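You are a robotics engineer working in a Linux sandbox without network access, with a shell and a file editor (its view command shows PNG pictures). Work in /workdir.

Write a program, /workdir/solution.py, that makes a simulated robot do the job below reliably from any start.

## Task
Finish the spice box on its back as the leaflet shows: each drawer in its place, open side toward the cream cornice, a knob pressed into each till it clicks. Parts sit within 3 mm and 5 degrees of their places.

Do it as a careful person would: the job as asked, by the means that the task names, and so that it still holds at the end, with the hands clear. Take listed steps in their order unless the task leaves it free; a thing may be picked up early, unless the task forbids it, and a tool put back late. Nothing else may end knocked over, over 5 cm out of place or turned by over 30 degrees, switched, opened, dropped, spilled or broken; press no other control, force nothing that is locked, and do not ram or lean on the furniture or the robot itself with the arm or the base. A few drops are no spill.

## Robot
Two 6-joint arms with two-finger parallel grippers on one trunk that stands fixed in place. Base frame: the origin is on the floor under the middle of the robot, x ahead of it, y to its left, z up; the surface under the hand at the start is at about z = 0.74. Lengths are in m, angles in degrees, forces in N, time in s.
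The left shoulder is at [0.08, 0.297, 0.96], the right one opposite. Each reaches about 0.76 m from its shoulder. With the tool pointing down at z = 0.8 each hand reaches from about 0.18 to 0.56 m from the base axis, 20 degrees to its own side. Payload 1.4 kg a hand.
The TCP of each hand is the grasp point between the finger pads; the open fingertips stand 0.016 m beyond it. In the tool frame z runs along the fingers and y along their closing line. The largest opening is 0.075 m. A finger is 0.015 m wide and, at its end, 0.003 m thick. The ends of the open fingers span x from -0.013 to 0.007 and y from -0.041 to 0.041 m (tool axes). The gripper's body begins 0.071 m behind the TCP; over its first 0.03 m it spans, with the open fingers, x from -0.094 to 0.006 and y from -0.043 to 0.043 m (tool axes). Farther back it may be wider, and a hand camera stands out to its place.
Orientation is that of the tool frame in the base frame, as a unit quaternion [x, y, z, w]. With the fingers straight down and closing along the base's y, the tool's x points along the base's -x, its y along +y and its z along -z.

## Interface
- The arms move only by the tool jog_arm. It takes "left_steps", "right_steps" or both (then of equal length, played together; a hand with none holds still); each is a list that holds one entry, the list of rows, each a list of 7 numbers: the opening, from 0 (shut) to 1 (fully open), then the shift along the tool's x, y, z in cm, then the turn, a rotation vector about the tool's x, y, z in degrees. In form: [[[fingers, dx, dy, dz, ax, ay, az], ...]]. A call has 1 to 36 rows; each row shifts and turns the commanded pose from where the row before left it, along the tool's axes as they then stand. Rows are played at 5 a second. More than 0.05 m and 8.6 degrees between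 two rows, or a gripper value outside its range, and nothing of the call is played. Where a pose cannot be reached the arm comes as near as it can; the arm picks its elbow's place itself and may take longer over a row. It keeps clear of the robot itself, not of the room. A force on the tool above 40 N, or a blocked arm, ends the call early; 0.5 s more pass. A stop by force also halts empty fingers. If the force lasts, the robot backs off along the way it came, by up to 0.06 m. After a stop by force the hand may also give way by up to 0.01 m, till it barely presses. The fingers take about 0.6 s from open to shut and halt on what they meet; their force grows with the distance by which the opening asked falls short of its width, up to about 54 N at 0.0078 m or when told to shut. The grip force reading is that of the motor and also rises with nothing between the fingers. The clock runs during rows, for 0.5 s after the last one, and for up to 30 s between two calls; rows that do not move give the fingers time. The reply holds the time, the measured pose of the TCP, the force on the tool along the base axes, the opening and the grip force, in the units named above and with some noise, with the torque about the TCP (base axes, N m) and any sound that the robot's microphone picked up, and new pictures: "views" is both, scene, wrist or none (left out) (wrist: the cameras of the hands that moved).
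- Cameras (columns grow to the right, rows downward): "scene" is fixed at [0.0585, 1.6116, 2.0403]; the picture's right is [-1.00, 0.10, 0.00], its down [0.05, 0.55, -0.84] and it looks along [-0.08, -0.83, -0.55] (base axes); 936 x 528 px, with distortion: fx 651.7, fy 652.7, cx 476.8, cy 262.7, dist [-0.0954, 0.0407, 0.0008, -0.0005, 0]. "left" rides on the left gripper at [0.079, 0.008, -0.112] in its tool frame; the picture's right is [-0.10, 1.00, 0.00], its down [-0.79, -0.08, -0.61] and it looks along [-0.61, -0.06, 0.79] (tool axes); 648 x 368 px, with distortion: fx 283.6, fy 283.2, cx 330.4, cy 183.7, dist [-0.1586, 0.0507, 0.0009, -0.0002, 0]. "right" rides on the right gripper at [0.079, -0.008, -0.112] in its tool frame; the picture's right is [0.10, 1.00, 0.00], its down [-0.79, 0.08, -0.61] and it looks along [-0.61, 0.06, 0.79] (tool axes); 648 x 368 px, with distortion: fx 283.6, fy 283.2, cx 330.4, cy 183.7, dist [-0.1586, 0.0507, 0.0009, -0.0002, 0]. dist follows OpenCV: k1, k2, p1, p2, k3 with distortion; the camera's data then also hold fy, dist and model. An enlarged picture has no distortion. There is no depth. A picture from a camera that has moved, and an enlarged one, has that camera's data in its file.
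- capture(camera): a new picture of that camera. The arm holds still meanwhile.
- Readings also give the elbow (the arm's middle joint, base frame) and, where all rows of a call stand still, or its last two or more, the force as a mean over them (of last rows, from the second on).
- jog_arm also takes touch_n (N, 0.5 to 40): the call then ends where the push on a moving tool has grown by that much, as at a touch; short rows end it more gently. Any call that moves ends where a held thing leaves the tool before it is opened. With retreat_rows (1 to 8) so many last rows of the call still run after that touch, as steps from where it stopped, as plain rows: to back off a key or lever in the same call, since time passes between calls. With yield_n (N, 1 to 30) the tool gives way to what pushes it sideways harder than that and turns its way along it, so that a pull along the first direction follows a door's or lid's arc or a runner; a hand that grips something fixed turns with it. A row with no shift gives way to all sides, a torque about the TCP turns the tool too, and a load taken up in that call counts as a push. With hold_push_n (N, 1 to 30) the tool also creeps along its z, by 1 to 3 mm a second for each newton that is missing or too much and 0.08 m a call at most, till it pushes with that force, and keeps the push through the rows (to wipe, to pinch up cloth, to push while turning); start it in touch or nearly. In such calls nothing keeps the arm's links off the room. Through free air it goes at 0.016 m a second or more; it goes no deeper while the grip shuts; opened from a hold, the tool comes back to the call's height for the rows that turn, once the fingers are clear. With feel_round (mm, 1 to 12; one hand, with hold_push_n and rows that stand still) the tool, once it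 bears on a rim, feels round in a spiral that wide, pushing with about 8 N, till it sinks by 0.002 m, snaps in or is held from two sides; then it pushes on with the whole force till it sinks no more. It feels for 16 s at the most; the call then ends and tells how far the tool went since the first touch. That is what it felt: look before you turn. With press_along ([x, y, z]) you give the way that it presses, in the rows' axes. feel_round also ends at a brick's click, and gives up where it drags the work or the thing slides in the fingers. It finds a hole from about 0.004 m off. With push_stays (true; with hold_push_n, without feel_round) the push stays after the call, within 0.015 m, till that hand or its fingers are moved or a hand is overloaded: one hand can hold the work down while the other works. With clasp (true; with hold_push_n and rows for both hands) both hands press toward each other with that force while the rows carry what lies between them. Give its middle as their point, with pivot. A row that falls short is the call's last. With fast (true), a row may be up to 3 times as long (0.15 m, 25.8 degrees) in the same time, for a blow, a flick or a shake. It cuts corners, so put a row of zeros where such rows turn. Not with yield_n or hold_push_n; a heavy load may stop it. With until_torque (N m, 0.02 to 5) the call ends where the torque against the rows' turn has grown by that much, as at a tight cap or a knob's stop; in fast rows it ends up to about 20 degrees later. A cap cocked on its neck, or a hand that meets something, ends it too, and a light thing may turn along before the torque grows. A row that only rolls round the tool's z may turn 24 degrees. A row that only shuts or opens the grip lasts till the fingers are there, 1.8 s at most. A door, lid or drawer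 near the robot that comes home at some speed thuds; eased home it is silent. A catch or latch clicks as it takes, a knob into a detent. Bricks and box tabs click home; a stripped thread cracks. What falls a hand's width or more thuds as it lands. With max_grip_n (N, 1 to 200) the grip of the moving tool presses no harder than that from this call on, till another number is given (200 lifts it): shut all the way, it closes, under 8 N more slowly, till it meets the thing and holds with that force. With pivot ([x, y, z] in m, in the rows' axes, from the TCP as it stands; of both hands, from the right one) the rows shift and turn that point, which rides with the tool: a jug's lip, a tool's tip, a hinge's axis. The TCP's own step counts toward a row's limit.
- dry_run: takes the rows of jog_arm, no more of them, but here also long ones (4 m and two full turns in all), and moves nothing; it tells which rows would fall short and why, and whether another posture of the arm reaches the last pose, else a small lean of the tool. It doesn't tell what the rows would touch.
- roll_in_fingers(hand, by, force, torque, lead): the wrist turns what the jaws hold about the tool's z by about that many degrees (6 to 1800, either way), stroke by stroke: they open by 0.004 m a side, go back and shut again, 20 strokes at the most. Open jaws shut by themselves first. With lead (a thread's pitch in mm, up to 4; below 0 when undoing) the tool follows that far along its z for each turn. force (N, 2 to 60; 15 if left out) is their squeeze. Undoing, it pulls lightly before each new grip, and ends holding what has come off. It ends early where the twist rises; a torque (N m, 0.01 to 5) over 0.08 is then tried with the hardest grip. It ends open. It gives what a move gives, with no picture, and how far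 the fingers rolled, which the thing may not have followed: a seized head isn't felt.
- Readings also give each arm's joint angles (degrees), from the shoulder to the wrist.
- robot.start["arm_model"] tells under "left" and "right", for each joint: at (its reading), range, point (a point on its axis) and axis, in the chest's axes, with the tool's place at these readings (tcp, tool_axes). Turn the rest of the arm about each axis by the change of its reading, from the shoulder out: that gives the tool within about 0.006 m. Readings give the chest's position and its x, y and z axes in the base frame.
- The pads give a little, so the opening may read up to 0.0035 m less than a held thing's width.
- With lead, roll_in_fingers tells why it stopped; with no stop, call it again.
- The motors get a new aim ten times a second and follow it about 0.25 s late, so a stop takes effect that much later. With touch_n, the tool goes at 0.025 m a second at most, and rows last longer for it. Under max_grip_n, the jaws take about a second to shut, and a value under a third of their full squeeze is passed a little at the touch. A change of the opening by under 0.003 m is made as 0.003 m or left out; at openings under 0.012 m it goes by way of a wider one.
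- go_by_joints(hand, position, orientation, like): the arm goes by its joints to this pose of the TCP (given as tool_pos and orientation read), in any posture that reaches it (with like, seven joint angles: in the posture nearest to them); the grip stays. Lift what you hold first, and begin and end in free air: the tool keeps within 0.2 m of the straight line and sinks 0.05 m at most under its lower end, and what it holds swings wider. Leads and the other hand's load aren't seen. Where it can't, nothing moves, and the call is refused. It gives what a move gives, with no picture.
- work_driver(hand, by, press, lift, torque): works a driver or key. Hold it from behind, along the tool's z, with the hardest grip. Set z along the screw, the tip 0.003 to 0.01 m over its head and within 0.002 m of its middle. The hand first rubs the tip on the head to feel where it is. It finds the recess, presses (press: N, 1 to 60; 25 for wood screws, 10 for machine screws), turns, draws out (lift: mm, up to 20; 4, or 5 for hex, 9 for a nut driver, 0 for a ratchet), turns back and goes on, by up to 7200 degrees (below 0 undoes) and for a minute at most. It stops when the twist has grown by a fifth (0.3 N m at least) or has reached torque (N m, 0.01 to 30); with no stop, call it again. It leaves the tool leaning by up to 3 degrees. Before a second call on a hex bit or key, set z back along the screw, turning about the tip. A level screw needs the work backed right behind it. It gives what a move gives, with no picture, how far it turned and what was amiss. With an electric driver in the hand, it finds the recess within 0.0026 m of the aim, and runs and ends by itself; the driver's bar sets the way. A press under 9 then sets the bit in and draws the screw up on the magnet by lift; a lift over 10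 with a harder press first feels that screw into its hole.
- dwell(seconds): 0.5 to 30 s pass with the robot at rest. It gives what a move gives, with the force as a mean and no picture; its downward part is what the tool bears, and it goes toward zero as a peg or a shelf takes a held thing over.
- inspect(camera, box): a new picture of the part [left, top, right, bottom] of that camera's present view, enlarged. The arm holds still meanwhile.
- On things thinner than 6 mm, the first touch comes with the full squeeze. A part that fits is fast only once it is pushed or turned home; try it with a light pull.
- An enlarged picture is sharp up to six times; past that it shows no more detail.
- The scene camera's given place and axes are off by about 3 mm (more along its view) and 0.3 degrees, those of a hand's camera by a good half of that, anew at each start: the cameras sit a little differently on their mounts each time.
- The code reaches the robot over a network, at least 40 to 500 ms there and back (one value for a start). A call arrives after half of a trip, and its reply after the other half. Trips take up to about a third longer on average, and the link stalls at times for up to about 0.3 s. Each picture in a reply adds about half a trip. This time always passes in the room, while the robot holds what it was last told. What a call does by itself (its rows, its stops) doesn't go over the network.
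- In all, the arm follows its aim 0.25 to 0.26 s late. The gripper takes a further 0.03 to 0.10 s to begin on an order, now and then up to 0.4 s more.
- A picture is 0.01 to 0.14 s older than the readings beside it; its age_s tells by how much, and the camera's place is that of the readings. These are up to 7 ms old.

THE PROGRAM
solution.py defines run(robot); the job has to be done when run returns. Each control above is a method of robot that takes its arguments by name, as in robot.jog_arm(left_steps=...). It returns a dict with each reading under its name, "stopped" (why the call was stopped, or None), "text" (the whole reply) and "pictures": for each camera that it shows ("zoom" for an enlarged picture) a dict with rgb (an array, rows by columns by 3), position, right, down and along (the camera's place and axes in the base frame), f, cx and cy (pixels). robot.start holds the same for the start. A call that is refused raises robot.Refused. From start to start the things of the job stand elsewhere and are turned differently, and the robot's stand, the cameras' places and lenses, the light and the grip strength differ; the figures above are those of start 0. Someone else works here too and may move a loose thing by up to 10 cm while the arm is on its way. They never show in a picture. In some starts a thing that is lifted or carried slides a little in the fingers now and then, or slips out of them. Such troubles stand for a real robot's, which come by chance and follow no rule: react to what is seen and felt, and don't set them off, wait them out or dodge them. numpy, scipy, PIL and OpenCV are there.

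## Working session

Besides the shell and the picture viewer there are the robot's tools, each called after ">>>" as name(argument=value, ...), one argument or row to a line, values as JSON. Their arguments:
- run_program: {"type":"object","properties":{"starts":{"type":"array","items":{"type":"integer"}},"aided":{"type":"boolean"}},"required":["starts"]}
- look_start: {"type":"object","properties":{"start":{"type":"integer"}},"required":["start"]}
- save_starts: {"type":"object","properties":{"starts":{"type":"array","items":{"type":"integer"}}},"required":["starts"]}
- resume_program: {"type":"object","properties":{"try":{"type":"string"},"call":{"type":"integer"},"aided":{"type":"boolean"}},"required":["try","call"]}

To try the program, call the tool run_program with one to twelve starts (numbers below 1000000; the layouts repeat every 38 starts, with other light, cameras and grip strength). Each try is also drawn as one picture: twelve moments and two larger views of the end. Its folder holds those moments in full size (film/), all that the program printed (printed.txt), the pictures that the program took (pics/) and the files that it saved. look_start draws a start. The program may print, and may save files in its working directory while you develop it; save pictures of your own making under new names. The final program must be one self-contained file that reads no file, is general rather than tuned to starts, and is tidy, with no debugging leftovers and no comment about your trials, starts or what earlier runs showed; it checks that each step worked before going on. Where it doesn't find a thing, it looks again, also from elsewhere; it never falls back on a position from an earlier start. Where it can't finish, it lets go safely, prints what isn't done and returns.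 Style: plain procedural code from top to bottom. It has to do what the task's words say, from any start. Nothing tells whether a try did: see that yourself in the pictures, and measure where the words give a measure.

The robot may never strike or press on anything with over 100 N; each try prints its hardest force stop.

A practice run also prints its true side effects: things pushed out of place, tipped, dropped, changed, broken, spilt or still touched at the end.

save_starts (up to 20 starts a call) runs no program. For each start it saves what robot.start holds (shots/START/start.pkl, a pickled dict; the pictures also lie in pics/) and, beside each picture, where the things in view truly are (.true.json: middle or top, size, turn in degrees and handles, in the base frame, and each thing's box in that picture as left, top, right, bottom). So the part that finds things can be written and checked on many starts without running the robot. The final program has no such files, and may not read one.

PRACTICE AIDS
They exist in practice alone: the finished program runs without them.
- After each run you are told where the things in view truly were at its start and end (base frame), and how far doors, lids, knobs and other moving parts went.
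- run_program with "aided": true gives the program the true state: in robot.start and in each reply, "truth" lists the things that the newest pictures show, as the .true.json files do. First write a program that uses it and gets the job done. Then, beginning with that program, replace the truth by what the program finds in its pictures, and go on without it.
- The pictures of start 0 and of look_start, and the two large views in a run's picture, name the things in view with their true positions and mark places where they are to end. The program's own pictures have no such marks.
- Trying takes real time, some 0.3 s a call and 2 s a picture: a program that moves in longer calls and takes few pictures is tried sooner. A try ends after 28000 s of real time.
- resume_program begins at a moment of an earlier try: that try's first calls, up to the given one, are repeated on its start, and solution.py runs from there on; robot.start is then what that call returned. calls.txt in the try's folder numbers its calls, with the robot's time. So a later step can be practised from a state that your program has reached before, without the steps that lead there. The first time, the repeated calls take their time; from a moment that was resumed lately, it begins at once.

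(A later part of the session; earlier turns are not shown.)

```bash
cd /workdir/src && cat p2_vision.py
```

```text
# ---------------------------------------------------------------- pictures and edges

def project(shot, points):
    """Pixels for points of the box's frame."""
    return pixels(shot, carried(inverse(shot.pose), points))


def pixels(lens, local):
    depth = np.maximum(local[..., 2], MM)
    x, y = local[..., 0] / depth, local[..., 1] / depth
    k1, k2, p1, p2 = lens.dist[:4]
    radius = np.minimum(x * x + y * y, 4)
    scale = 1 + k1 * radius + k2 * radius ** 2
    return np.stack([x * scale + 2 * p1 * x * y + p2 * (radius + 2 * x * x),
                     y * scale + p1 * (radius + 2 * y * y) + 2 * p2 * x * y], -1) * lens.focus + lens.centre


def sample(image, spots, smooth=True):
    grid = np.clip(spots, -9, 4000).reshape(-1, spots.shape[-2], 2).astype(np.float32)
    values = cv2.remap(image, grid, None, cv2.INTER_LINEAR if smooth else cv2.INTER_NEAREST,
                       borderMode=cv2.BORDER_REPLICATE)
    return values.reshape(spots.shape[:-1] + image.shape[2:])


def in_view(shot, spots):
    return sample(shot.free, spots, False) > 0


def visible(shot, points):
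    """Which points neither the hand nor the box hides in a picture."""
    if len(points) == 0:
        return np.zeros(0, bool)
    return in_view(shot, project(shot, points)) & ~crossed(points, shot.pose[:3, 3], CARCASS - 4 * MM * UP)


def develop(arm, picture):
    """A picture with its camera's true pose and a mask of where the hand does not cover it."""
    told = pose(Rotation.from_matrix(np.c_[picture["right"], picture["down"], picture["along"]]).as_matrix(),
                picture["position"] - arm.shoulder - arm.lens_bias)
    seat = inverse(forward(arm.joints) @ arm.mount) @ told
    shot = SimpleNamespace(arm=arm, joints=arm.joints, way=arm.way, seat=seat, rgb=picture["rgb"],
                           pose=camera_at(arm, arm.joints, arm.way) @ seat, zoom=picture["f"] / 284,
                           focus=np.array([picture["f"], picture.get("fy", picture["f"])]),
                           centre=np.array([picture["cx"], picture["cy"]]), dist=picture.get("dist", np.zeros(5)))
    shot.grain = max(1, shot.zoom / 2)
    shot.tone = cv2.GaussianBlur(np.sqrt(shot.rgb.astype(np.float32) / 255), (0, 0), 0.7 * shot.grain)
    shot.tool = tool_now(arm)
    covered = np.zeros(shot.rgb.shape[:2], np.uint8)
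    for part in hand_parts(arm.opening):
        cv2.fillConvexPoly(covered, cv2.convexHull(project(shot, carried(shot.tool, part)).astype(np.int32)), 1)
    shot.free = (cv2.distanceTransform(1 - covered, cv2.DIST_L2, 3) > 4 * shot.zoom).astype(np.uint8)
    cv2.rectangle(shot.free, (0, 0), (covered.shape[1] - 1, covered.shape[0] - 1), 0, 6)
    return shot


def photograph(job, arm, around=None):
    """A picture from a hand, whole or enlarged around some points."""
    if around is None:
        shot = develop(arm, job.robot.capture(camera=arm.name)["pictures"][arm.name])
    else:
        spots = pixels(arm.lens, carried(inverse(camera_at(arm, arm.joints, arm.way)), around))
        size = np.array(arm.lens.rgb.shape[1::-1])
        half = size / 2 * np.clip((np.ptp(spots, axis=0) / size).max(), 1 / 6, 0.7)
        middle = np.clip((spots.min(0) + spots.max(0)) / 2, half, size - half)
        box = np.r_[middle - half, middle + half].round().astype(int).tolist()
        shot = develop(arm, job.robot.inspect(camera=arm.name, box=box)["pictures"]["zoom"])
    keep(job, shot)  #dbg
    return shot


def rectangle(low, high, z):
    ring = [(low[0], low[1], z), (high[0], low[1], z), (high[0], high[1], z), (low[0], high[1], z)]
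    return [(ring[k], ring[(k + 1) % 4]) for k in range(4)]


def circle(centre, radius, count):
    """Points on a level circle, with their directions."""
    angles = np.arange(count) * 2 * np.pi / count
    outward = np.c_[np.cos(angles), np.sin(angles), 0 * angles]
    return np.c_[centre + radius * outward, np.cross(UP, outward)]


def dotted(lines, step):
    """Points along lines, with their directions."""
    dots = []
    for a, b in np.array(lines, float):
        count = max(3, int(length(b - a) / step))
        dots.append(np.c_[a + np.outer((np.arange(count) + 0.8) / (count + 0.6), b - a), [unit(b - a)] * count])
    return np.vstack(dots)


def face_lines():
    lines = rectangle(*CARCASS, 0)
    for x, y in CELLS.values():
        half = np.array([23.4, 23.3 if x > 0 else 32.5])
        lines += rectangle(((x, y) - half) * MM, ((x, y) + half) * MM, 0)
    return lines


def box_edges():
    sides = [((CARCASS[0, 0], y, 0), (CARCASS[0, 0], y, BOARD)) for y in CARCASS[:, 1]]
    near = face_lines() + sides + rectangle(*CORNICE, CORNICE[1, 2])[1:2]
    far = (rectangle(*CARCASS, -75 * MM) + rectangle(*RACK, RACK[1, 2]) + rectangle(*PLANK, -75.6 * MM)
           + rectangle((-0.09, -0.15), (0.1, 0.15), -75.6 * MM))
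    holes = [circle((-0.145, 0.05 * k, RACK[1, 2]), 3.8 * MM, 8) for k in range(-3, 4)]
    return np.vstack([dotted(near, 6 * MM), dotted(far, 11 * MM)] + holes)


BOX_EDGES = box_edges()


def box_outline(eye):
    return BOX_EDGES[~crossed(BOX_EDGES[:, :3], eye, CARCASS) & ~crossed(BOX_EDGES[:, :3], eye, CORNICE)]


def edges_in(shot, frame, outline):
    """An outline's points that a picture shows: in their own frame, as pixels, and the pixels' normals."""
    dots = outline(carried(inverse(frame), shot.pose[:3, 3]))
    placed = carried(frame, np.array([dots[:, :3], dots[:, :3] + 0.1 * MM * dots[:, 3:]]))
    spots, ahead = project(shot, placed)
    shown = visible(shot, placed[0])
    return dots[shown, :3], spots[shown], unit(ahead - spots)[shown, ::-1] * (-1, 1)


def nearest_edges(shot, spots, normals, reach):
    """How far along each normal a picture's edge lies, in grains, and how strong it is."""
    offsets = np.arange(-reach - 1, reach + 1.01, 0.5)
    across = spots[:, None] + offsets[:, None] * normals[:, None] * shot.grain
    along = (normals[:, ::-1] * (-1, 1))[:, None] * shot.grain
    profile = sum(sample(shot.tone, across + k * along) for k in (-1, 0, 1)) / 3
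    slope = length(profile[:, 2:] - profile[:, :-2])
    before, peak, after = slope[:, :-2], slope[:, 1:-1], slope[:, 2:]
    merit = peak * (peak >= before) * (peak > after) * np.exp(-0.5 * (offsets[2:-2] / (0.8 * reach)) ** 2)
    best = np.arange(len(spots)), merit.argmax(1)
    bulge = np.minimum(before[best] - 2 * peak[best] + after[best], -1e-6)
    return offsets[2:-2][best[1]] + np.clip(0.25 * (before[best] - after[best]) / bulge, -0.3, 0.3), merit[best]


def fit(outline, frame, shots, stiffness, reaches):
    """Move a frame till its outline lies on the pictures' edges. Gives the frame, its firmness and the hits."""
    start, firmness, hits = frame, np.zeros((6, 6)), np.zeros(0, bool)
    for reach in reaches:
        slopes, gaps, found = [], [], []
        for shot in shots:
            points, spots, normals = edges_in(shot, frame, outline)
            if len(points):
                gap, merit = nearest_edges(shot, spots, normals, reach)
                nudged = project(shot, carried(frame, points + 1e-5 * np.eye(3)[:, None]))
                push = ((nudged - spots) * normals).sum(-1).T / 1e-5 / shot.grain
                slopes, gaps, found = slopes + [np.c_[np.cross(points, push), push]], gaps + [gap], found + [merit]
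        if not slopes:
            break
        slopes, gaps, found = np.vstack(slopes), np.concatenate(gaps), np.concatenate(found) > 0.01
        step, drift = np.zeros(6), untwist(inverse(start) @ frame)
        for scale in (0.6, 0.4, 0.25, 0.2, 0.2):
            pull = slopes.T * (found / (1 + ((gaps - slopes @ step) / (scale * reach)) ** 2))
            firmness = pull @ slopes
            step = np.linalg.solve(firmness + stiffness, pull @ gaps - stiffness @ drift)
        frame, hits = frame @ twist(step), found & (abs(gaps - slopes @ step) < 0.6)
    return SimpleNamespace(pose=frame, firmness=firmness, hits=hits.sum(), share=hits.sum() / max(len(hits), 1))


def best_slide(shot, frame, outline, reach):
    """The shift in pixels that lays an outline best on a picture's edges, and how well."""
    _, spots, normals = edges_in(shot, frame, outline)
    if len(spots) < 8:
        return np.zeros(2), 0
    spots, normals = spots[::len(spots) // 200 + 1], normals[::len(spots) // 200 + 1]
    tone = cv2.GaussianBlur(shot.tone, (0, 0), shot.grain)
    slides = lattice((-reach, -reach), (reach, reach), 1.5) * shot.grain
    moved = spots + slides[:, None]
    change = length(sample(tone, moved + normals * shot.grain) - sample(tone, moved - normals * shot.grain))
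    merit = (np.minimum(change, 0.08) * in_view(shot, moved)).mean(1)
    return slides[merit.argmax()], merit.max()


# ---------------------------------------------------------------- finding the box and learning the arms' errors

def anchor(shot, least=110):
    """Correct a picture's pose by the box's edges, and let the arm learn from it."""
    arm = shot.arm
    doubt = camera_doubt(arm, shot.joints, shot.way)
    blur = 3 * np.sqrt(np.trace(doubt[3:, 3:])) / length(shot.pose[:3, 3]) * shot.focus[0] / shot.grain
    frame = np.eye(4)
    if blur > 5:
        slide = best_slide(shot, frame, box_outline, min(blur, 36))[0] / shot.focus[0]
        frame = shot.pose @ twist([-slide[1], slide[0], 0, 0, 0, 0]) @ inverse(shot.pose)
    match = fit(box_outline, frame, [shot], np.linalg.inv(doubt) / 4, (5, 4, 3, 2, 2) if blur > 5 else (3, 2, 2))
    log("  anchor", arm.name, f"blur {blur:.0f} hits {match.hits} share {match.share:.2f}", untwist(match.pose) / np.r_[[DEG] * 3, [MM] * 3])  #dbg
    if match.hits < least or match.share < 0.5:
        return False
    shot.pose = inverse(match.pose) @ shot.pose
    weight = np.linalg.inv(np.linalg.inv(match.firmness + np.eye(6)) + VIEW_SCATTER)
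    arm.sights.append((shot.joints, shot.way, shot.pose @ inverse(shot.seat), weight))
    calibrate(arm)
    return True


def find_box(shot):
    """Search a picture from an arm of unknown errors for the box's face."""
    arm, step = shot.arm, 2 * MM
    pattern = np.zeros((2, 71, 126), np.float32)
    for a, b in (np.array(face_lines())[..., :2] + (0.07, 0.125)) / step:
        cv2.line(pattern[int(a[1] == b[1])], a[::-1].round().astype(int), b[::-1].round().astype(int), 1)
    pattern = [cv2.GaussianBlur(lines, (0, 0), 1) for lines in pattern]
    plan = np.dstack([*np.meshgrid(np.arange(-0.26, 0.26, step), np.arange(-0.42, 0.42, step), indexing="ij"),
                      np.zeros((260, 420))])
    guesses = []
    for wrist, roll in itertools.product((-7.5, -4.5, -1.5, 1.5, 4.5, 7.5), (-3.5, 0, 3.5)):
        shot.pose = camera_at(arm, shot.joints + np.array([0, 0, 0, wrist, 0, roll]) * DEG) @ shot.seat
        spots = project(shot, plan)
        view, shown = sample(shot.tone[..., 0].copy(), spots), in_view(shot, spots)
        merit = sum(cv2.matchTemplate(np.minimum(abs(np.gradient(view, axis=k)), 0.04) * shown, pattern[k],
                                      cv2.TM_CCOEFF) for k in (0, 1))
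        row, column = np.unravel_index(merit.argmax(), merit.shape)
        guesses.append((merit.max(), shift(-plan[row + 35, column + 62]) @ shot.pose))
    matches = []
    for _, camera in sorted(guesses, key=lambda guess: -guess[0])[:6]:
        shot.pose = camera
        match = fit(box_outline, np.eye(4), [shot], np.eye(6) * 1e3, (5, 5, 4, 3, 2, 2))
        matches.append((match.hits, match.share, inverse(match.pose) @ camera, match.firmness))
    hits, share, shot.pose, firmness = max(matches, key=lambda match: match[0])
    log("  find_box", arm.name, [(int(m[0]), round(float(m[1]), 2)) for m in matches])  #dbg
    if hits < 230 or share < 0.6:
        return False
    weight = np.linalg.inv(np.linalg.inv(firmness) + VIEW_SCATTER)
    arm.sights.append((shot.joints, shot.way, shot.pose @ inverse(shot.seat), weight))
    arm.root = shift((shot.pose - camera_at(arm, shot.joints))[:3, 3] * (1, 1, 0)) @ arm.root
    for _ in range(4):
        calibrate(arm)
    return True


def viewpoints(job, arm, targets, near, far, clear=30 * MM, count=3000):
    """Postures from which the hand's camera sees one of some points over the fingers."""
    draw = job.random.uniform
    targets = np.reshape(targets, (-1, 3))
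    targets = targets[job.random.integers(len(targets), size=count)]
    outward = targets - arm.root[:3, 3]
    tools = (turn("z", np.arctan2(outward[:, 1], outward[:, 0]) + draw(-1.7, 1.7, count))
             @ turn("y", np.pi - draw(-0.5, 0.9, count)) @ turn("x", draw(-0.6, 0.6, count)))
    rays = unit(np.c_[draw(-0.3, 0.3, count), draw(-0.45, -0.25, count), np.ones(count)])
    sighted = carried(arm.mount, rays * draw(near, far, (count, 1)))
    tools[:, :3, 3] = targets - (tools[:, :3, :3] @ sighted[..., None])[..., 0]
    joints, room = joints_for(arm, tools)
    able = (room > 5 * DEG) & (abs(joints[:, 0]) < 80 * DEG) & (joints[:, 1] > -35 * DEG)
    joints, tools = joints[able], tools[able]
    return joints[headroom(job.heights[2], tools, np.vstack(hand_points(FULL_OPENING))) > clear][:400]


def sighted_from(arm, joints, points, far=0.42):
    """For each posture, which points its camera shows well."""
    cameras = camera_at(arm, joints)
    local, eyes = carried(inverse(cameras), points), cameras[:, None, :3, 3]
    return (in_view(arm.lens, pixels(arm.lens, local)) & (abs(local[..., 0]) < 0.85 * local[..., 2])
            & (length(local) < far) & (unit(eyes - points)[..., 2] > 0.5)
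            & ~crossed(points, eyes, CARCASS) & ~crossed(points, eyes, CORNICE))


def meet_box(job, arm):
    """Look from several places till the box is found."""
    side = np.sign(arm.shoulder[1])
    for x, y, z, heading, tilt in ((0.34, 0.14, 1.0, -35, 10), (0.4, 0.08, 1.0, -35, 15), (0.28, 0.1, 1.0, -40, 5),
                                   (0.36, 0.04, 1.0, -55, 15), (0.36, 0.25, 1.0, -50, 10), (0.3, 0.0, 1.0, -30, 5)):
        tool = shift(np.array([x, side * y, z]) - arm.shoulder) @ turn("z", side * heading * DEG)
        follow(job, arm, backward(tool @ turn("y", np.pi - tilt * DEG))[0], still=2)
        shot = photograph(job, arm)
        if find_box(shot):
            job.shots.append(shot)
            return True
    return False


def study_box(job, arm, count):
    """Look at the box from the postures about which the arm's errors are least known."""
    marks = np.c_[lattice(CARCASS[0, :2], CARCASS[1, :2], 0.04), np.zeros(35)]
    postures = viewpoints(job, arm, marks * 0.5, 0.19, 0.36, count=6000)
    postures = postures[sighted_from(arm, postures, marks).mean(1) > 0.7]
    for _ in range(count):
        doubt = np.trace(camera_doubt(arm, postures)[:, 3:, 3:], axis1=1, axis2=2)
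        best = (np.sqrt(doubt) * (1 - 0.05 * abs(postures - arm.joints).max(1))).argmax()
        travel(job, arm, postures[best])
        job.shots.append(photograph(job, arm))
        anchor(job.shots[-1])
        postures = np.delete(postures, best, 0)


def survey(job, arm, points, wanted):
    """Take pictures till each point has been shown as often as wanted. Gives what is still wanted."""
    postures = viewpoints(job, arm, points[wanted > 0], 0.24, 0.36) if wanted.max() > 0 else []
    if len(postures) == 0:
        return wanted
    shown, chosen = sighted_from(arm, postures, points), []
    for _ in range(9):
        gain = shown @ np.maximum(wanted, 0) ** 2
        if gain.max() < 0.012 * len(points):
            break
        chosen.append(postures[gain.argmax()])
        wanted = wanted - shown[gain.argmax()]
        shown[abs(postures - chosen[-1]).max(1) < 15 * DEG] = False
    while chosen:
        travel(job, arm, chosen.pop(length(np.array(chosen) - arm.joints).argmin()))
        job.shots.append(photograph(job, arm))
        anchor(job.shots[-1])
    return wanted
```

```bash
cd /workdir/src && cat p3_things.py
```

```text
# ---------------------------------------------------------------- finding the drawers

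def drawer_shape(wide):
    """A drawer in its own frame: the origin is the middle of its front, x points to its open side."""
    half = 32 if wide else 23
    plate = np.array([(-23, -half, -12), (23, half, 0)]) * MM
    body = np.array([(-22.9, 0.1 - half, -69.3), (22.9, half - 0.1, -12)]) * MM

    def wires(block):
        return [(a, b) for a, b in itertools.combinations(corners(block), 2) if (a != b).sum() == 1]

    outer = dotted(wires(plate) + [line for line in wires(body) if min(line[0][2], line[1][2]) < plate[0, 2]], 4 * MM)
    hole = circle((0, 0, -0.3 * MM), 4.7 * MM, 16)

    def outline(eye):
        shown = ~crossed(outer[:, :3], eye, plate) & ~crossed(outer[:, :3], eye, body)
        return np.vstack([outer[shown], hole[:len(hole) * int(unit(eye)[2] > 0.25)]])

    def front(eye):
        dots = outline(eye)
        return dots[dots[:, 2] > -13 * MM]

    block = np.array([(*plate[0, :2], -70 * MM), plate[1]])
    return SimpleNamespace(plate=plate, block=block, outline=outline, front=front, solids=[corners(block)],
                           middle=block.mean(0), skin=lattice(*block, 0.024),
                           sides=turn("z", np.arange(0, 360, 180 if wide else 90) * DEG))


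NARROW, WIDE = drawer_shape(False), drawer_shape(True)
# The fronts' tints (red against green, green against blue), less that of the board.
TINTS = {"blue": (-0.32, -0.58), "teal": (-0.97, -0.36), "green": (-0.32, -0.04), "yellow": (0.05, 0.72),
         "purple": (0.28, -0.55), "orange": (0.26, -0.01), "cream": (-0.14, -0.13)}


def loose(turning, sliding):
    """The stiffness for a pose that is known to so many degrees and millimetres."""
    return np.diag(np.r_[np.broadcast_to(turning, 3) * DEG, np.broadcast_to(sliding, 3) * MM] ** -2.0)


def best_shots(shots, points, count):
    """The pictures that show some points best."""
    merit = [visible(shot, points).mean() ** 2 * shot.zoom ** 0.5 / length(points.mean(0) - shot.pose[:3, 3])
             for shot in shots]
    return [shots[k] for k in np.argsort(merit)[::-1][:count] if merit[k] > 0.5]


def plan_grid(z, step=2 * MM):
    x, y = np.meshgrid(*(np.arange(low, high, step) for low, high in AREA.T), indexing="ij")
    return np.dstack([x, y, np.full_like(x, z)]).astype(np.float32)


def plan_view(shot, grid):
    """A picture's pixels for a level grid, and the weight that each deserves."""
    spots, away = project(shot, grid), shot.pose[:3, 3] - grid
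    clear = shot.free.copy()
    for block in (CARCASS, CORNICE, FEET):
        paint(clear, shot, corners(block), 0)
    weight = sample(clear, spots, False) * np.clip(away[..., 2] / length(away) ** 2 / 3.5, 0, 1) ** 2
    return spots, weight.astype(np.float32)


def paint(mask, shot, points, value):
    """Fill the picture of a convex solid."""
    local = carried(inverse(shot.pose), np.linspace(points[:, None], points, 9).reshape(-1, 3))
    local = local[local[:, 2] > 0.4 * length(local)]
    if len(local) > 2:
        cv2.fillConvexPoly(mask, cv2.convexHull(np.clip(pixels(shot, local), -3000, 3000).astype(np.int32)), value)


def peaks(merit, count, apart):
    rows, columns = np.nonzero((merit == cv2.dilate(merit, np.ones((apart, apart)))) & (merit > 0))
    order = np.argsort(-merit[rows, columns])[:count]
    return zip(rows[order], columns[order])


def drawer_guesses(shots):
    """Poses at which the pictures agree on a rectangle of a drawer's size, at the height of its upper side."""
    angles = np.arange(18) * 10 * DEG
    lying = shift((-35 * MM, 0, -23 * MM)) @ turn("y", -np.pi / 2)
    on_edge = shift((-35 * MM, 0, -32 * MM)) @ turn("y", -np.pi / 2) @ turn("z", np.pi / 2)
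    standing = [(NARROW, 23, 23, np.eye(4)), (WIDE, 23, 32, np.eye(4))]
    flat, tall = [(NARROW, 35, 23, lying), (WIDE, 35, 32, lying)], [(WIDE, 35, 23, on_edge)]
    guesses = []
    for z, kinds in ((-6, standing), (-13, standing + tall), (-21, tall), (-30, flat), (-39, flat)):
        grid = plan_grid(z * MM)
        edges, total = np.zeros((18,) + grid.shape[:2], np.float32), 0.3
        for shot in shots:
            spots, weight = plan_view(shot, grid)
            dx, dy = np.gradient(cv2.GaussianBlur(sample(shot.tone, spots), (0, 0), 0.7), axis=(0, 1))
            xx, xy, yy = (dx * dx).sum(-1), (dx * dy).sum(-1), (dy * dy).sum(-1)
            strength = weight * np.minimum(np.sqrt(xx + yy), 0.03) / (xx + yy + 1e-9) ** 2
            for k, (cos, sin) in enumerate(zip(np.cos(angles).tolist(), np.sin(angles).tolist())):
                edges[k] += strength * (cos * cos * xx + 2 * cos * sin * xy + sin * sin * yy) ** 2
            total = total + weight
        edges /= total
        for shape, a, b, seat in kinds:
            merits = []
            for k, angle in enumerate(angles):
                sides = []
                for quarter, (across, along) in enumerate(((a, b), (b, a))):
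                    for sign in (1, -1):
                        line = carried(turn("z", angle + quarter * np.pi / 2),
                                       np.linspace((sign * across, -along, 0), (sign * across, along, 0), 40) / 2)
                        kernel = np.zeros((55, 55), np.float32)
                        np.add.at(kernel, tuple(np.round(line[:, :2] + 27).astype(int).T), 1 / 40)
                        sides.append(cv2.filter2D(edges[(k + 9 * quarter) % 18], -1, kernel))
                merits.append(np.sqrt(np.maximum(sides, 0)).mean(0) + np.sqrt(np.maximum(np.min(sides, 0), 0)))
            merit, best = np.max(merits, 0), np.argmax(merits, 0)
            for row, column in peaks(merit, 12, 11):
                place = shift(grid[row, column]) @ turn("z", angles[best[row, column]])
                ends = (0, np.pi) if a == 35 else (0,)
                guesses.append((merit[row, column], shape, [place @ turn("z", end) @ seat for end in ends]))
    return sorted(guesses, key=lambda guess: -guess[0])


def tint(rgb):
    logs = np.log(np.asarray(rgb, np.float32) + 6)
    return logs[..., :2] - logs[..., 1:]


def board_tint(shots):
    """The board's tint in one camera's pictures."""
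    points = lattice((-0.12, -0.38, BOARD), (0.12, 0.38, BOARD), 0.02)
    points = points[abs(points[:, 1]) > 0.17]
    return np.median(np.vstack([tint(sample(shot.rgb, project(shot, points)))[visible(shot, points)]
                                for shot in shots]), 0)


def plate_tint(shape, frame, shots):
    x, y, _ = shape.plate[1] - 4 * MM
    faces = [(UP, [(a, b, 0) for a in (-x, 0, x) for b in (-y, y)])]
    for sign in (1, -1):
        faces += [((sign, 0, 0), [(sign * (x + 4 * MM), b, -5 * MM) for b in (-y, 0, y)]),
                  ((0, sign, 0), [(a, sign * (y + 4 * MM), -5 * MM) for a in (-x, 0, x)])]
    tints = []
    for shot, (normal, points) in itertools.product(shots, faces):
        if unit(carried(inverse(frame), shot.pose[:3, 3]) - points[0]) @ normal > 0.45:
            placed = carried(frame, np.array(points))
            tints += list(tint(sample(shot.rgb, project(shot, placed)))[visible(shot, placed)] - shot.arm.board_tint)
    return np.median(tints, 0) if tints else np.full(2, 9.0)


def middle(thing):
    return carried(thing.pose, thing.shape.middle)


def fit_drawer(shape, frame, shots, turning=10, sliding=6):
    match = fit(shape.front, frame, shots, loose(turning, sliding), (6, 4))
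    return fit(shape.outline, match.pose, shots, loose(turning, sliding), (4, 3, 2, 2))


def find_drawers(job, shots):
    """Give a pose to each lost drawer that the pictures show."""
    offers = []
    for _, shape, frames in drawer_guesses(shots)[:60]:
        for frame in frames:
            near = best_shots(shots, carried(frame, shape.solids[0]), 8)
            match = fit_drawer(shape, frame, near)
            seen = plate_tint(shape, match.pose, near)
            for drawer in job.drawers:
                unlike = length(seen - TINTS[drawer.name])
                if drawer.shape is shape and unlike < 0.35 and match.share > 0.38 and match.hits > 60:
                    offers.append((match.share - 0.5 * unlike, drawer, match.pose, seen))
    for merit, drawer, frame, seen in sorted(offers, key=lambda offer: -offer[0]):
        place = carried(frame, drawer.shape.middle)
        if drawer.pose is None and all(other.pose is None or length(middle(other) - place) > 42 * MM
                                       for other in job.drawers):
            drawer.pose, drawer.votes = frame, np.zeros(len(drawer.shape.sides))
            log("  found", drawer.name, f"{merit:.2f}", place / MM, "tint", seen)  #dbg
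    for drawer in job.drawers:
        if drawer.pose is not None and not drawer.votes.any():
            judge_sides(job, drawer, shots)


def side_points(drawer):
    """A grid over each side that may be the open one."""
    grids = []
    for side in drawer.shape.sides:
        half = drawer.shape.plate[1, 1] - 2 * MM
        y, z = np.meshgrid(np.linspace(-half, half, 20), np.linspace(-14 * MM, -65 * MM, 26))
        grids.append(carried(drawer.pose @ side, np.dstack([np.full_like(y, 22.5 * MM), y, z])))
    return np.array(grids)


def unblocked(job, points, eyes, but):
    """Which points neither the box nor another drawer hides from the eyes."""
    clear = ~crossed(points, eyes, CARCASS - 4 * MM * UP) & ~crossed(points, eyes, CORNICE)
    for other in job.drawers:
        if other is not but and other.pose is not None and not other.done:
            back = inverse(other.pose)
            clear &= ~crossed(carried(back, points), carried(back, eyes), other.shape.block + [[-2 * MM], [2 * MM]])
    return clear


def judge_sides(job, drawer, shots):
    """Vote on the open side: a wall shows only its grain, an opening shows shaded inner corners."""
    for k, grid in enumerate(side_points(drawer)):
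        normal, points = (drawer.pose @ drawer.shape.sides[k])[:3, 0], grid.reshape(-1, 3)
        for shot in shots:
            away = shot.pose[:3, 3] - points.mean(0)
            quality = min(unit(away) @ normal / 0.45, 1) * min(0.2 * shot.zoom ** 0.5 / length(away), 1)
            if quality > 0.3 and (visible(shot, points) & unblocked(job, points, shot.pose[:3, 3], drawer)).all():
                shade = 2 * np.log(sample(shot.tone, project(shot, grid)).mean(-1) + 0.03)
                shade -= shade.mean(0)
                rough = abs(shade - shade.mean(1)[:, None]).mean()
                drawer.votes[k] += quality * np.clip(np.log(rough / 0.052), -0.8, 0.8)
    best = drawer.votes.argmax()
    drawer.pose, drawer.votes = drawer.pose @ drawer.shape.sides[best], np.roll(drawer.votes, -best)


def side_known(drawer):
    facing_down = drawer.pose[2, 0] < -0.7
    return (drawer.votes[0] - drawer.votes[1:].max() > 0.9 and drawer.votes[0] > 0.45 and drawer.votes[1:].max() < 0.2
            or drawer.votes[1:].max() < -0.5 and (facing_down or drawer.votes[0] > 0))


# ---------------------------------------------------------------- finding the knobs and the leaflet

def knob_shape():
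    """A knob in its own frame: the origin is the middle of its head, the peg points along -z."""
    profile = np.array([(7, 0), (6.1, 5.5), (4.6, 9.6), (2.9, 10.5), (-2.9, 10.5), (-4, 9.8), (-7.3, 5.7), (-10.2, 5.5),
                        (-14.4, 7.5), (-14.5, 4), (-23.1, 4), (-24.5, 2.7)]) * MM
    levels = np.arange(6.85, -24.5, -0.4) * MM
    radii = np.interp(-levels, -profile[:, 0], profile[:, 1])
    slopes = np.diff(profile[:, 1]) / np.diff(profile[:, 0])
    slopes = slopes[np.searchsorted(-profile[:, 0], -levels) - 1][1::2]
    rims = np.vstack([circle((0, 0, z), radius, int(4 * radius / MM) + 8) for z, radius in profile[1:]])

    def outline(eye):
        z, radius = levels[1::2], radii[1::2]
        cosine = (radius + slopes * (eye[2] - z)) / max(length(eye[:2]), 1e-6)
        dots = [rims]
        for sign in (1, -1):
            angle = np.arctan2(eye[1], eye[0]) + sign * np.arccos(np.clip(cosine, -1, 1))
            outward = np.c_[np.cos(angle), np.sin(angle)]
            dots.append(np.c_[radius[:, None] * outward, z, unit(np.c_[slopes[:, None] * outward, 0 * z + 1])]
                        [abs(cosine) < 1])
        dots = np.vstack(dots)
        way = eye - dots[:, :3]
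        start = (dots[:, :2] * way[:, :2]).sum(1, keepdims=True) / (way[:, :2] ** 2).sum(1, keepdims=True)
        steps = np.c_[(levels - dots[:, 2:3]) / np.where(abs(way[:, 2:]) < 1e-6, 1e-6, way[:, 2:]), -start]
        passed = dots[:, None, :3] + steps[..., None] * way[:, None]
        inside = np.interp(-passed[..., 2], -profile[:, 0], profile[:, 1], 0, 0) - length(passed[..., :2])
        return dots[inside.max(1) < 0.05 * MM]

    solids = [np.vstack([circle((0, 0, z), radius, 12)[:, :3] for z, radius in part])
              for part in (profile[[1, 2, 3, 4, 6]], profile[7:9], profile[9:])]
    return SimpleNamespace(outline=outline, solids=solids, skin=np.vstack(solids)[::2], middle=np.array([0, 0, -5 * MM]))


KNOB = knob_shape()


def redness(shot):
    """How much redder than the board each pixel is."""
    return tint(shot.tone ** 2 * 255)[..., 0] - shot.arm.board_tint[0]


def in_red(shot):
    """The picture with edges only where a knob's colour ends."""
    red = cv2.GaussianBlur(np.clip(redness(shot), -0.05, 0.25), (0, 0), 0.5 * shot.grain)
    return SimpleNamespace(**{**vars(shot), "tone": np.dstack([0.4 * red] * 3)})


def floor_under(points):
    return np.where(((points[..., :2] > PLANK[0, :2]) & (points[..., :2] < PLANK[1, :2])).all(-1), BOARD, TABLE)


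def lying_knob(place, heading, tilt=76 * DEG):
    """A knob on the board or the table, with its peg toward a heading."""
    place = np.array(place, float)
    place[..., 2] = floor_under(place) + 10.6 * MM
    return shift(place) @ turn("z", heading) @ turn("y", -tilt)


def fit_knob(frame, shots, reds, turning=15, sliding=4, reaches=(6, 4, 3)):
    match = fit(KNOB.outline, frame, reds, loose((turning, turning, 0.1), sliding), reaches)
    return fit(KNOB.outline, match.pose, shots, loose((turning, turning, 0.1), 1.5), (2, 2))


def knob_at(place, shots):
    """The best fit of a knob with its head near a place, turned any way."""
    reds = [in_red(shot) for shot in shots]
    headings = np.arange(8) * np.pi / 4
    starts = list(lying_knob([place] * 8, headings)) + [shift(-4 * MM * UP) @ lying_knob(place, 0, np.pi)]
    matches = [fit(KNOB.outline, start, reds, loose((20, 20, 0.1), 3), (6, 4, 3)) for start in starts]
    matches.sort(key=lambda match: -match.share)
    return max((fit_knob(match.pose, shots, reds, 10, 2, (3,)) for match in matches[:3]), key=lambda m: m.share)


def find_knobs(job, shots):
    """Give poses to lost knobs from the red spots on which the pictures agree."""
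    grid = plan_grid(0)
    grid[..., 2] = floor_under(grid) + 10 * MM
    merit, total = 0, 0.15
    for shot in shots:
        covered = SimpleNamespace(**{**vars(shot), "free": shot.free.copy()})
        for drawer in job.drawers:
            if drawer.pose is not None:
                paint(covered.free, shot, carried(drawer.pose, corners(drawer.shape.block + [[-MM], [MM]])), 0)
        spots, weight = plan_view(covered, grid)
        merit, total = merit + weight * np.clip(sample(redness(shot), spots), 0, 0.2), total + weight
    merit = cv2.GaussianBlur(merit / total, (0, 0), 2.5)
    offers = []
    for row, column in peaks(merit * (merit > 0.07), 14, 9):
        place = grid[row, column].astype(float)
        near = [shot for shot in shots if unblocked(job, place, shot.pose[:3, 3], None)]
        near = best_shots(near, place + lattice((-1, -1, 0), (1, 1, 0), 1) * 12 * MM, 5)
        match = knob_at(place, near)
        log("   spot", place / MM, f"{merit[row, column]:.3f} {match.share:.2f} {match.hits}", match.pose[:3, 3] / MM, match.pose[:3, 2])  #dbg
        if match.share > 0.5 and -3 * MM < match.pose[2, 3] - floor_under(place) - 6 * MM < 22 * MM:
            offers.append((match.share + 3 * merit[row, column], match.pose))
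    for _, frame in sorted(offers, key=lambda offer: -offer[0]):
        lost = [knob for knob in job.knobs if knob.pose is None]
        if lost and all(knob.pose is None or length(middle(knob) - carried(frame, KNOB.middle)) > 15 * MM
                        for knob in job.knobs):
            lost[0].pose = frame


def find_leaflet(job, shots):
    """Place the leaflet's lower edge by where its bright sheet ends."""
    rise = np.array([np.cos(63 * DEG), 0, np.sin(63 * DEG)])
    rim = np.array([(0, y) for y in np.linspace(-0.19, 0.19, 12)]
                   + [(s, y) for s in (0.02, 0.05, 0.08) for y in (-0.21, 0.21)])
    inward = np.where(rim[:, :1] == 0, rise, -np.sign(rim[:, 1:]) * (0, 1, 0)) * 7 * MM
    points = rim[:, :1] * rise + rim[:, 1:] * (0, 1, 0)
    places = lattice((0.14, -0.16, -0.2), (0.32, 0.16, 0.2), 0.008)
    frames = shift(np.c_[places[:, :2], np.full(len(places), TABLE)]) @ turn("z", places[:, 2] * 2)
    merit, total = 0, 5
    for shot in best_shots(shots, lattice((0.22, -0.15, TABLE), (0.22, 0.15, TABLE), 0.02), 8):
        spots = [project(shot, carried(frames, points + sign * inward)).reshape(-1, 41 * len(points), 2)
                 for sign in (1, -1)]
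        light, shown = shot.tone[..., 2].copy(), in_view(shot, spots[0]) & in_view(shot, spots[1])
        step = np.clip(sample(light, spots[0]) - sample(light, spots[1]), -0.08, 0.08)
        merit = merit + (step * shown).reshape(len(frames), -1).sum(1)
        total = total + shown.reshape(len(frames), -1).sum(1)
    if np.max(merit / total) > 0.03:
        job.leaflet = frames[(merit / total).argmax()]
    log("  leaflet", np.max(merit / total), untwist(job.leaflet) * 1000)  #dbg
```

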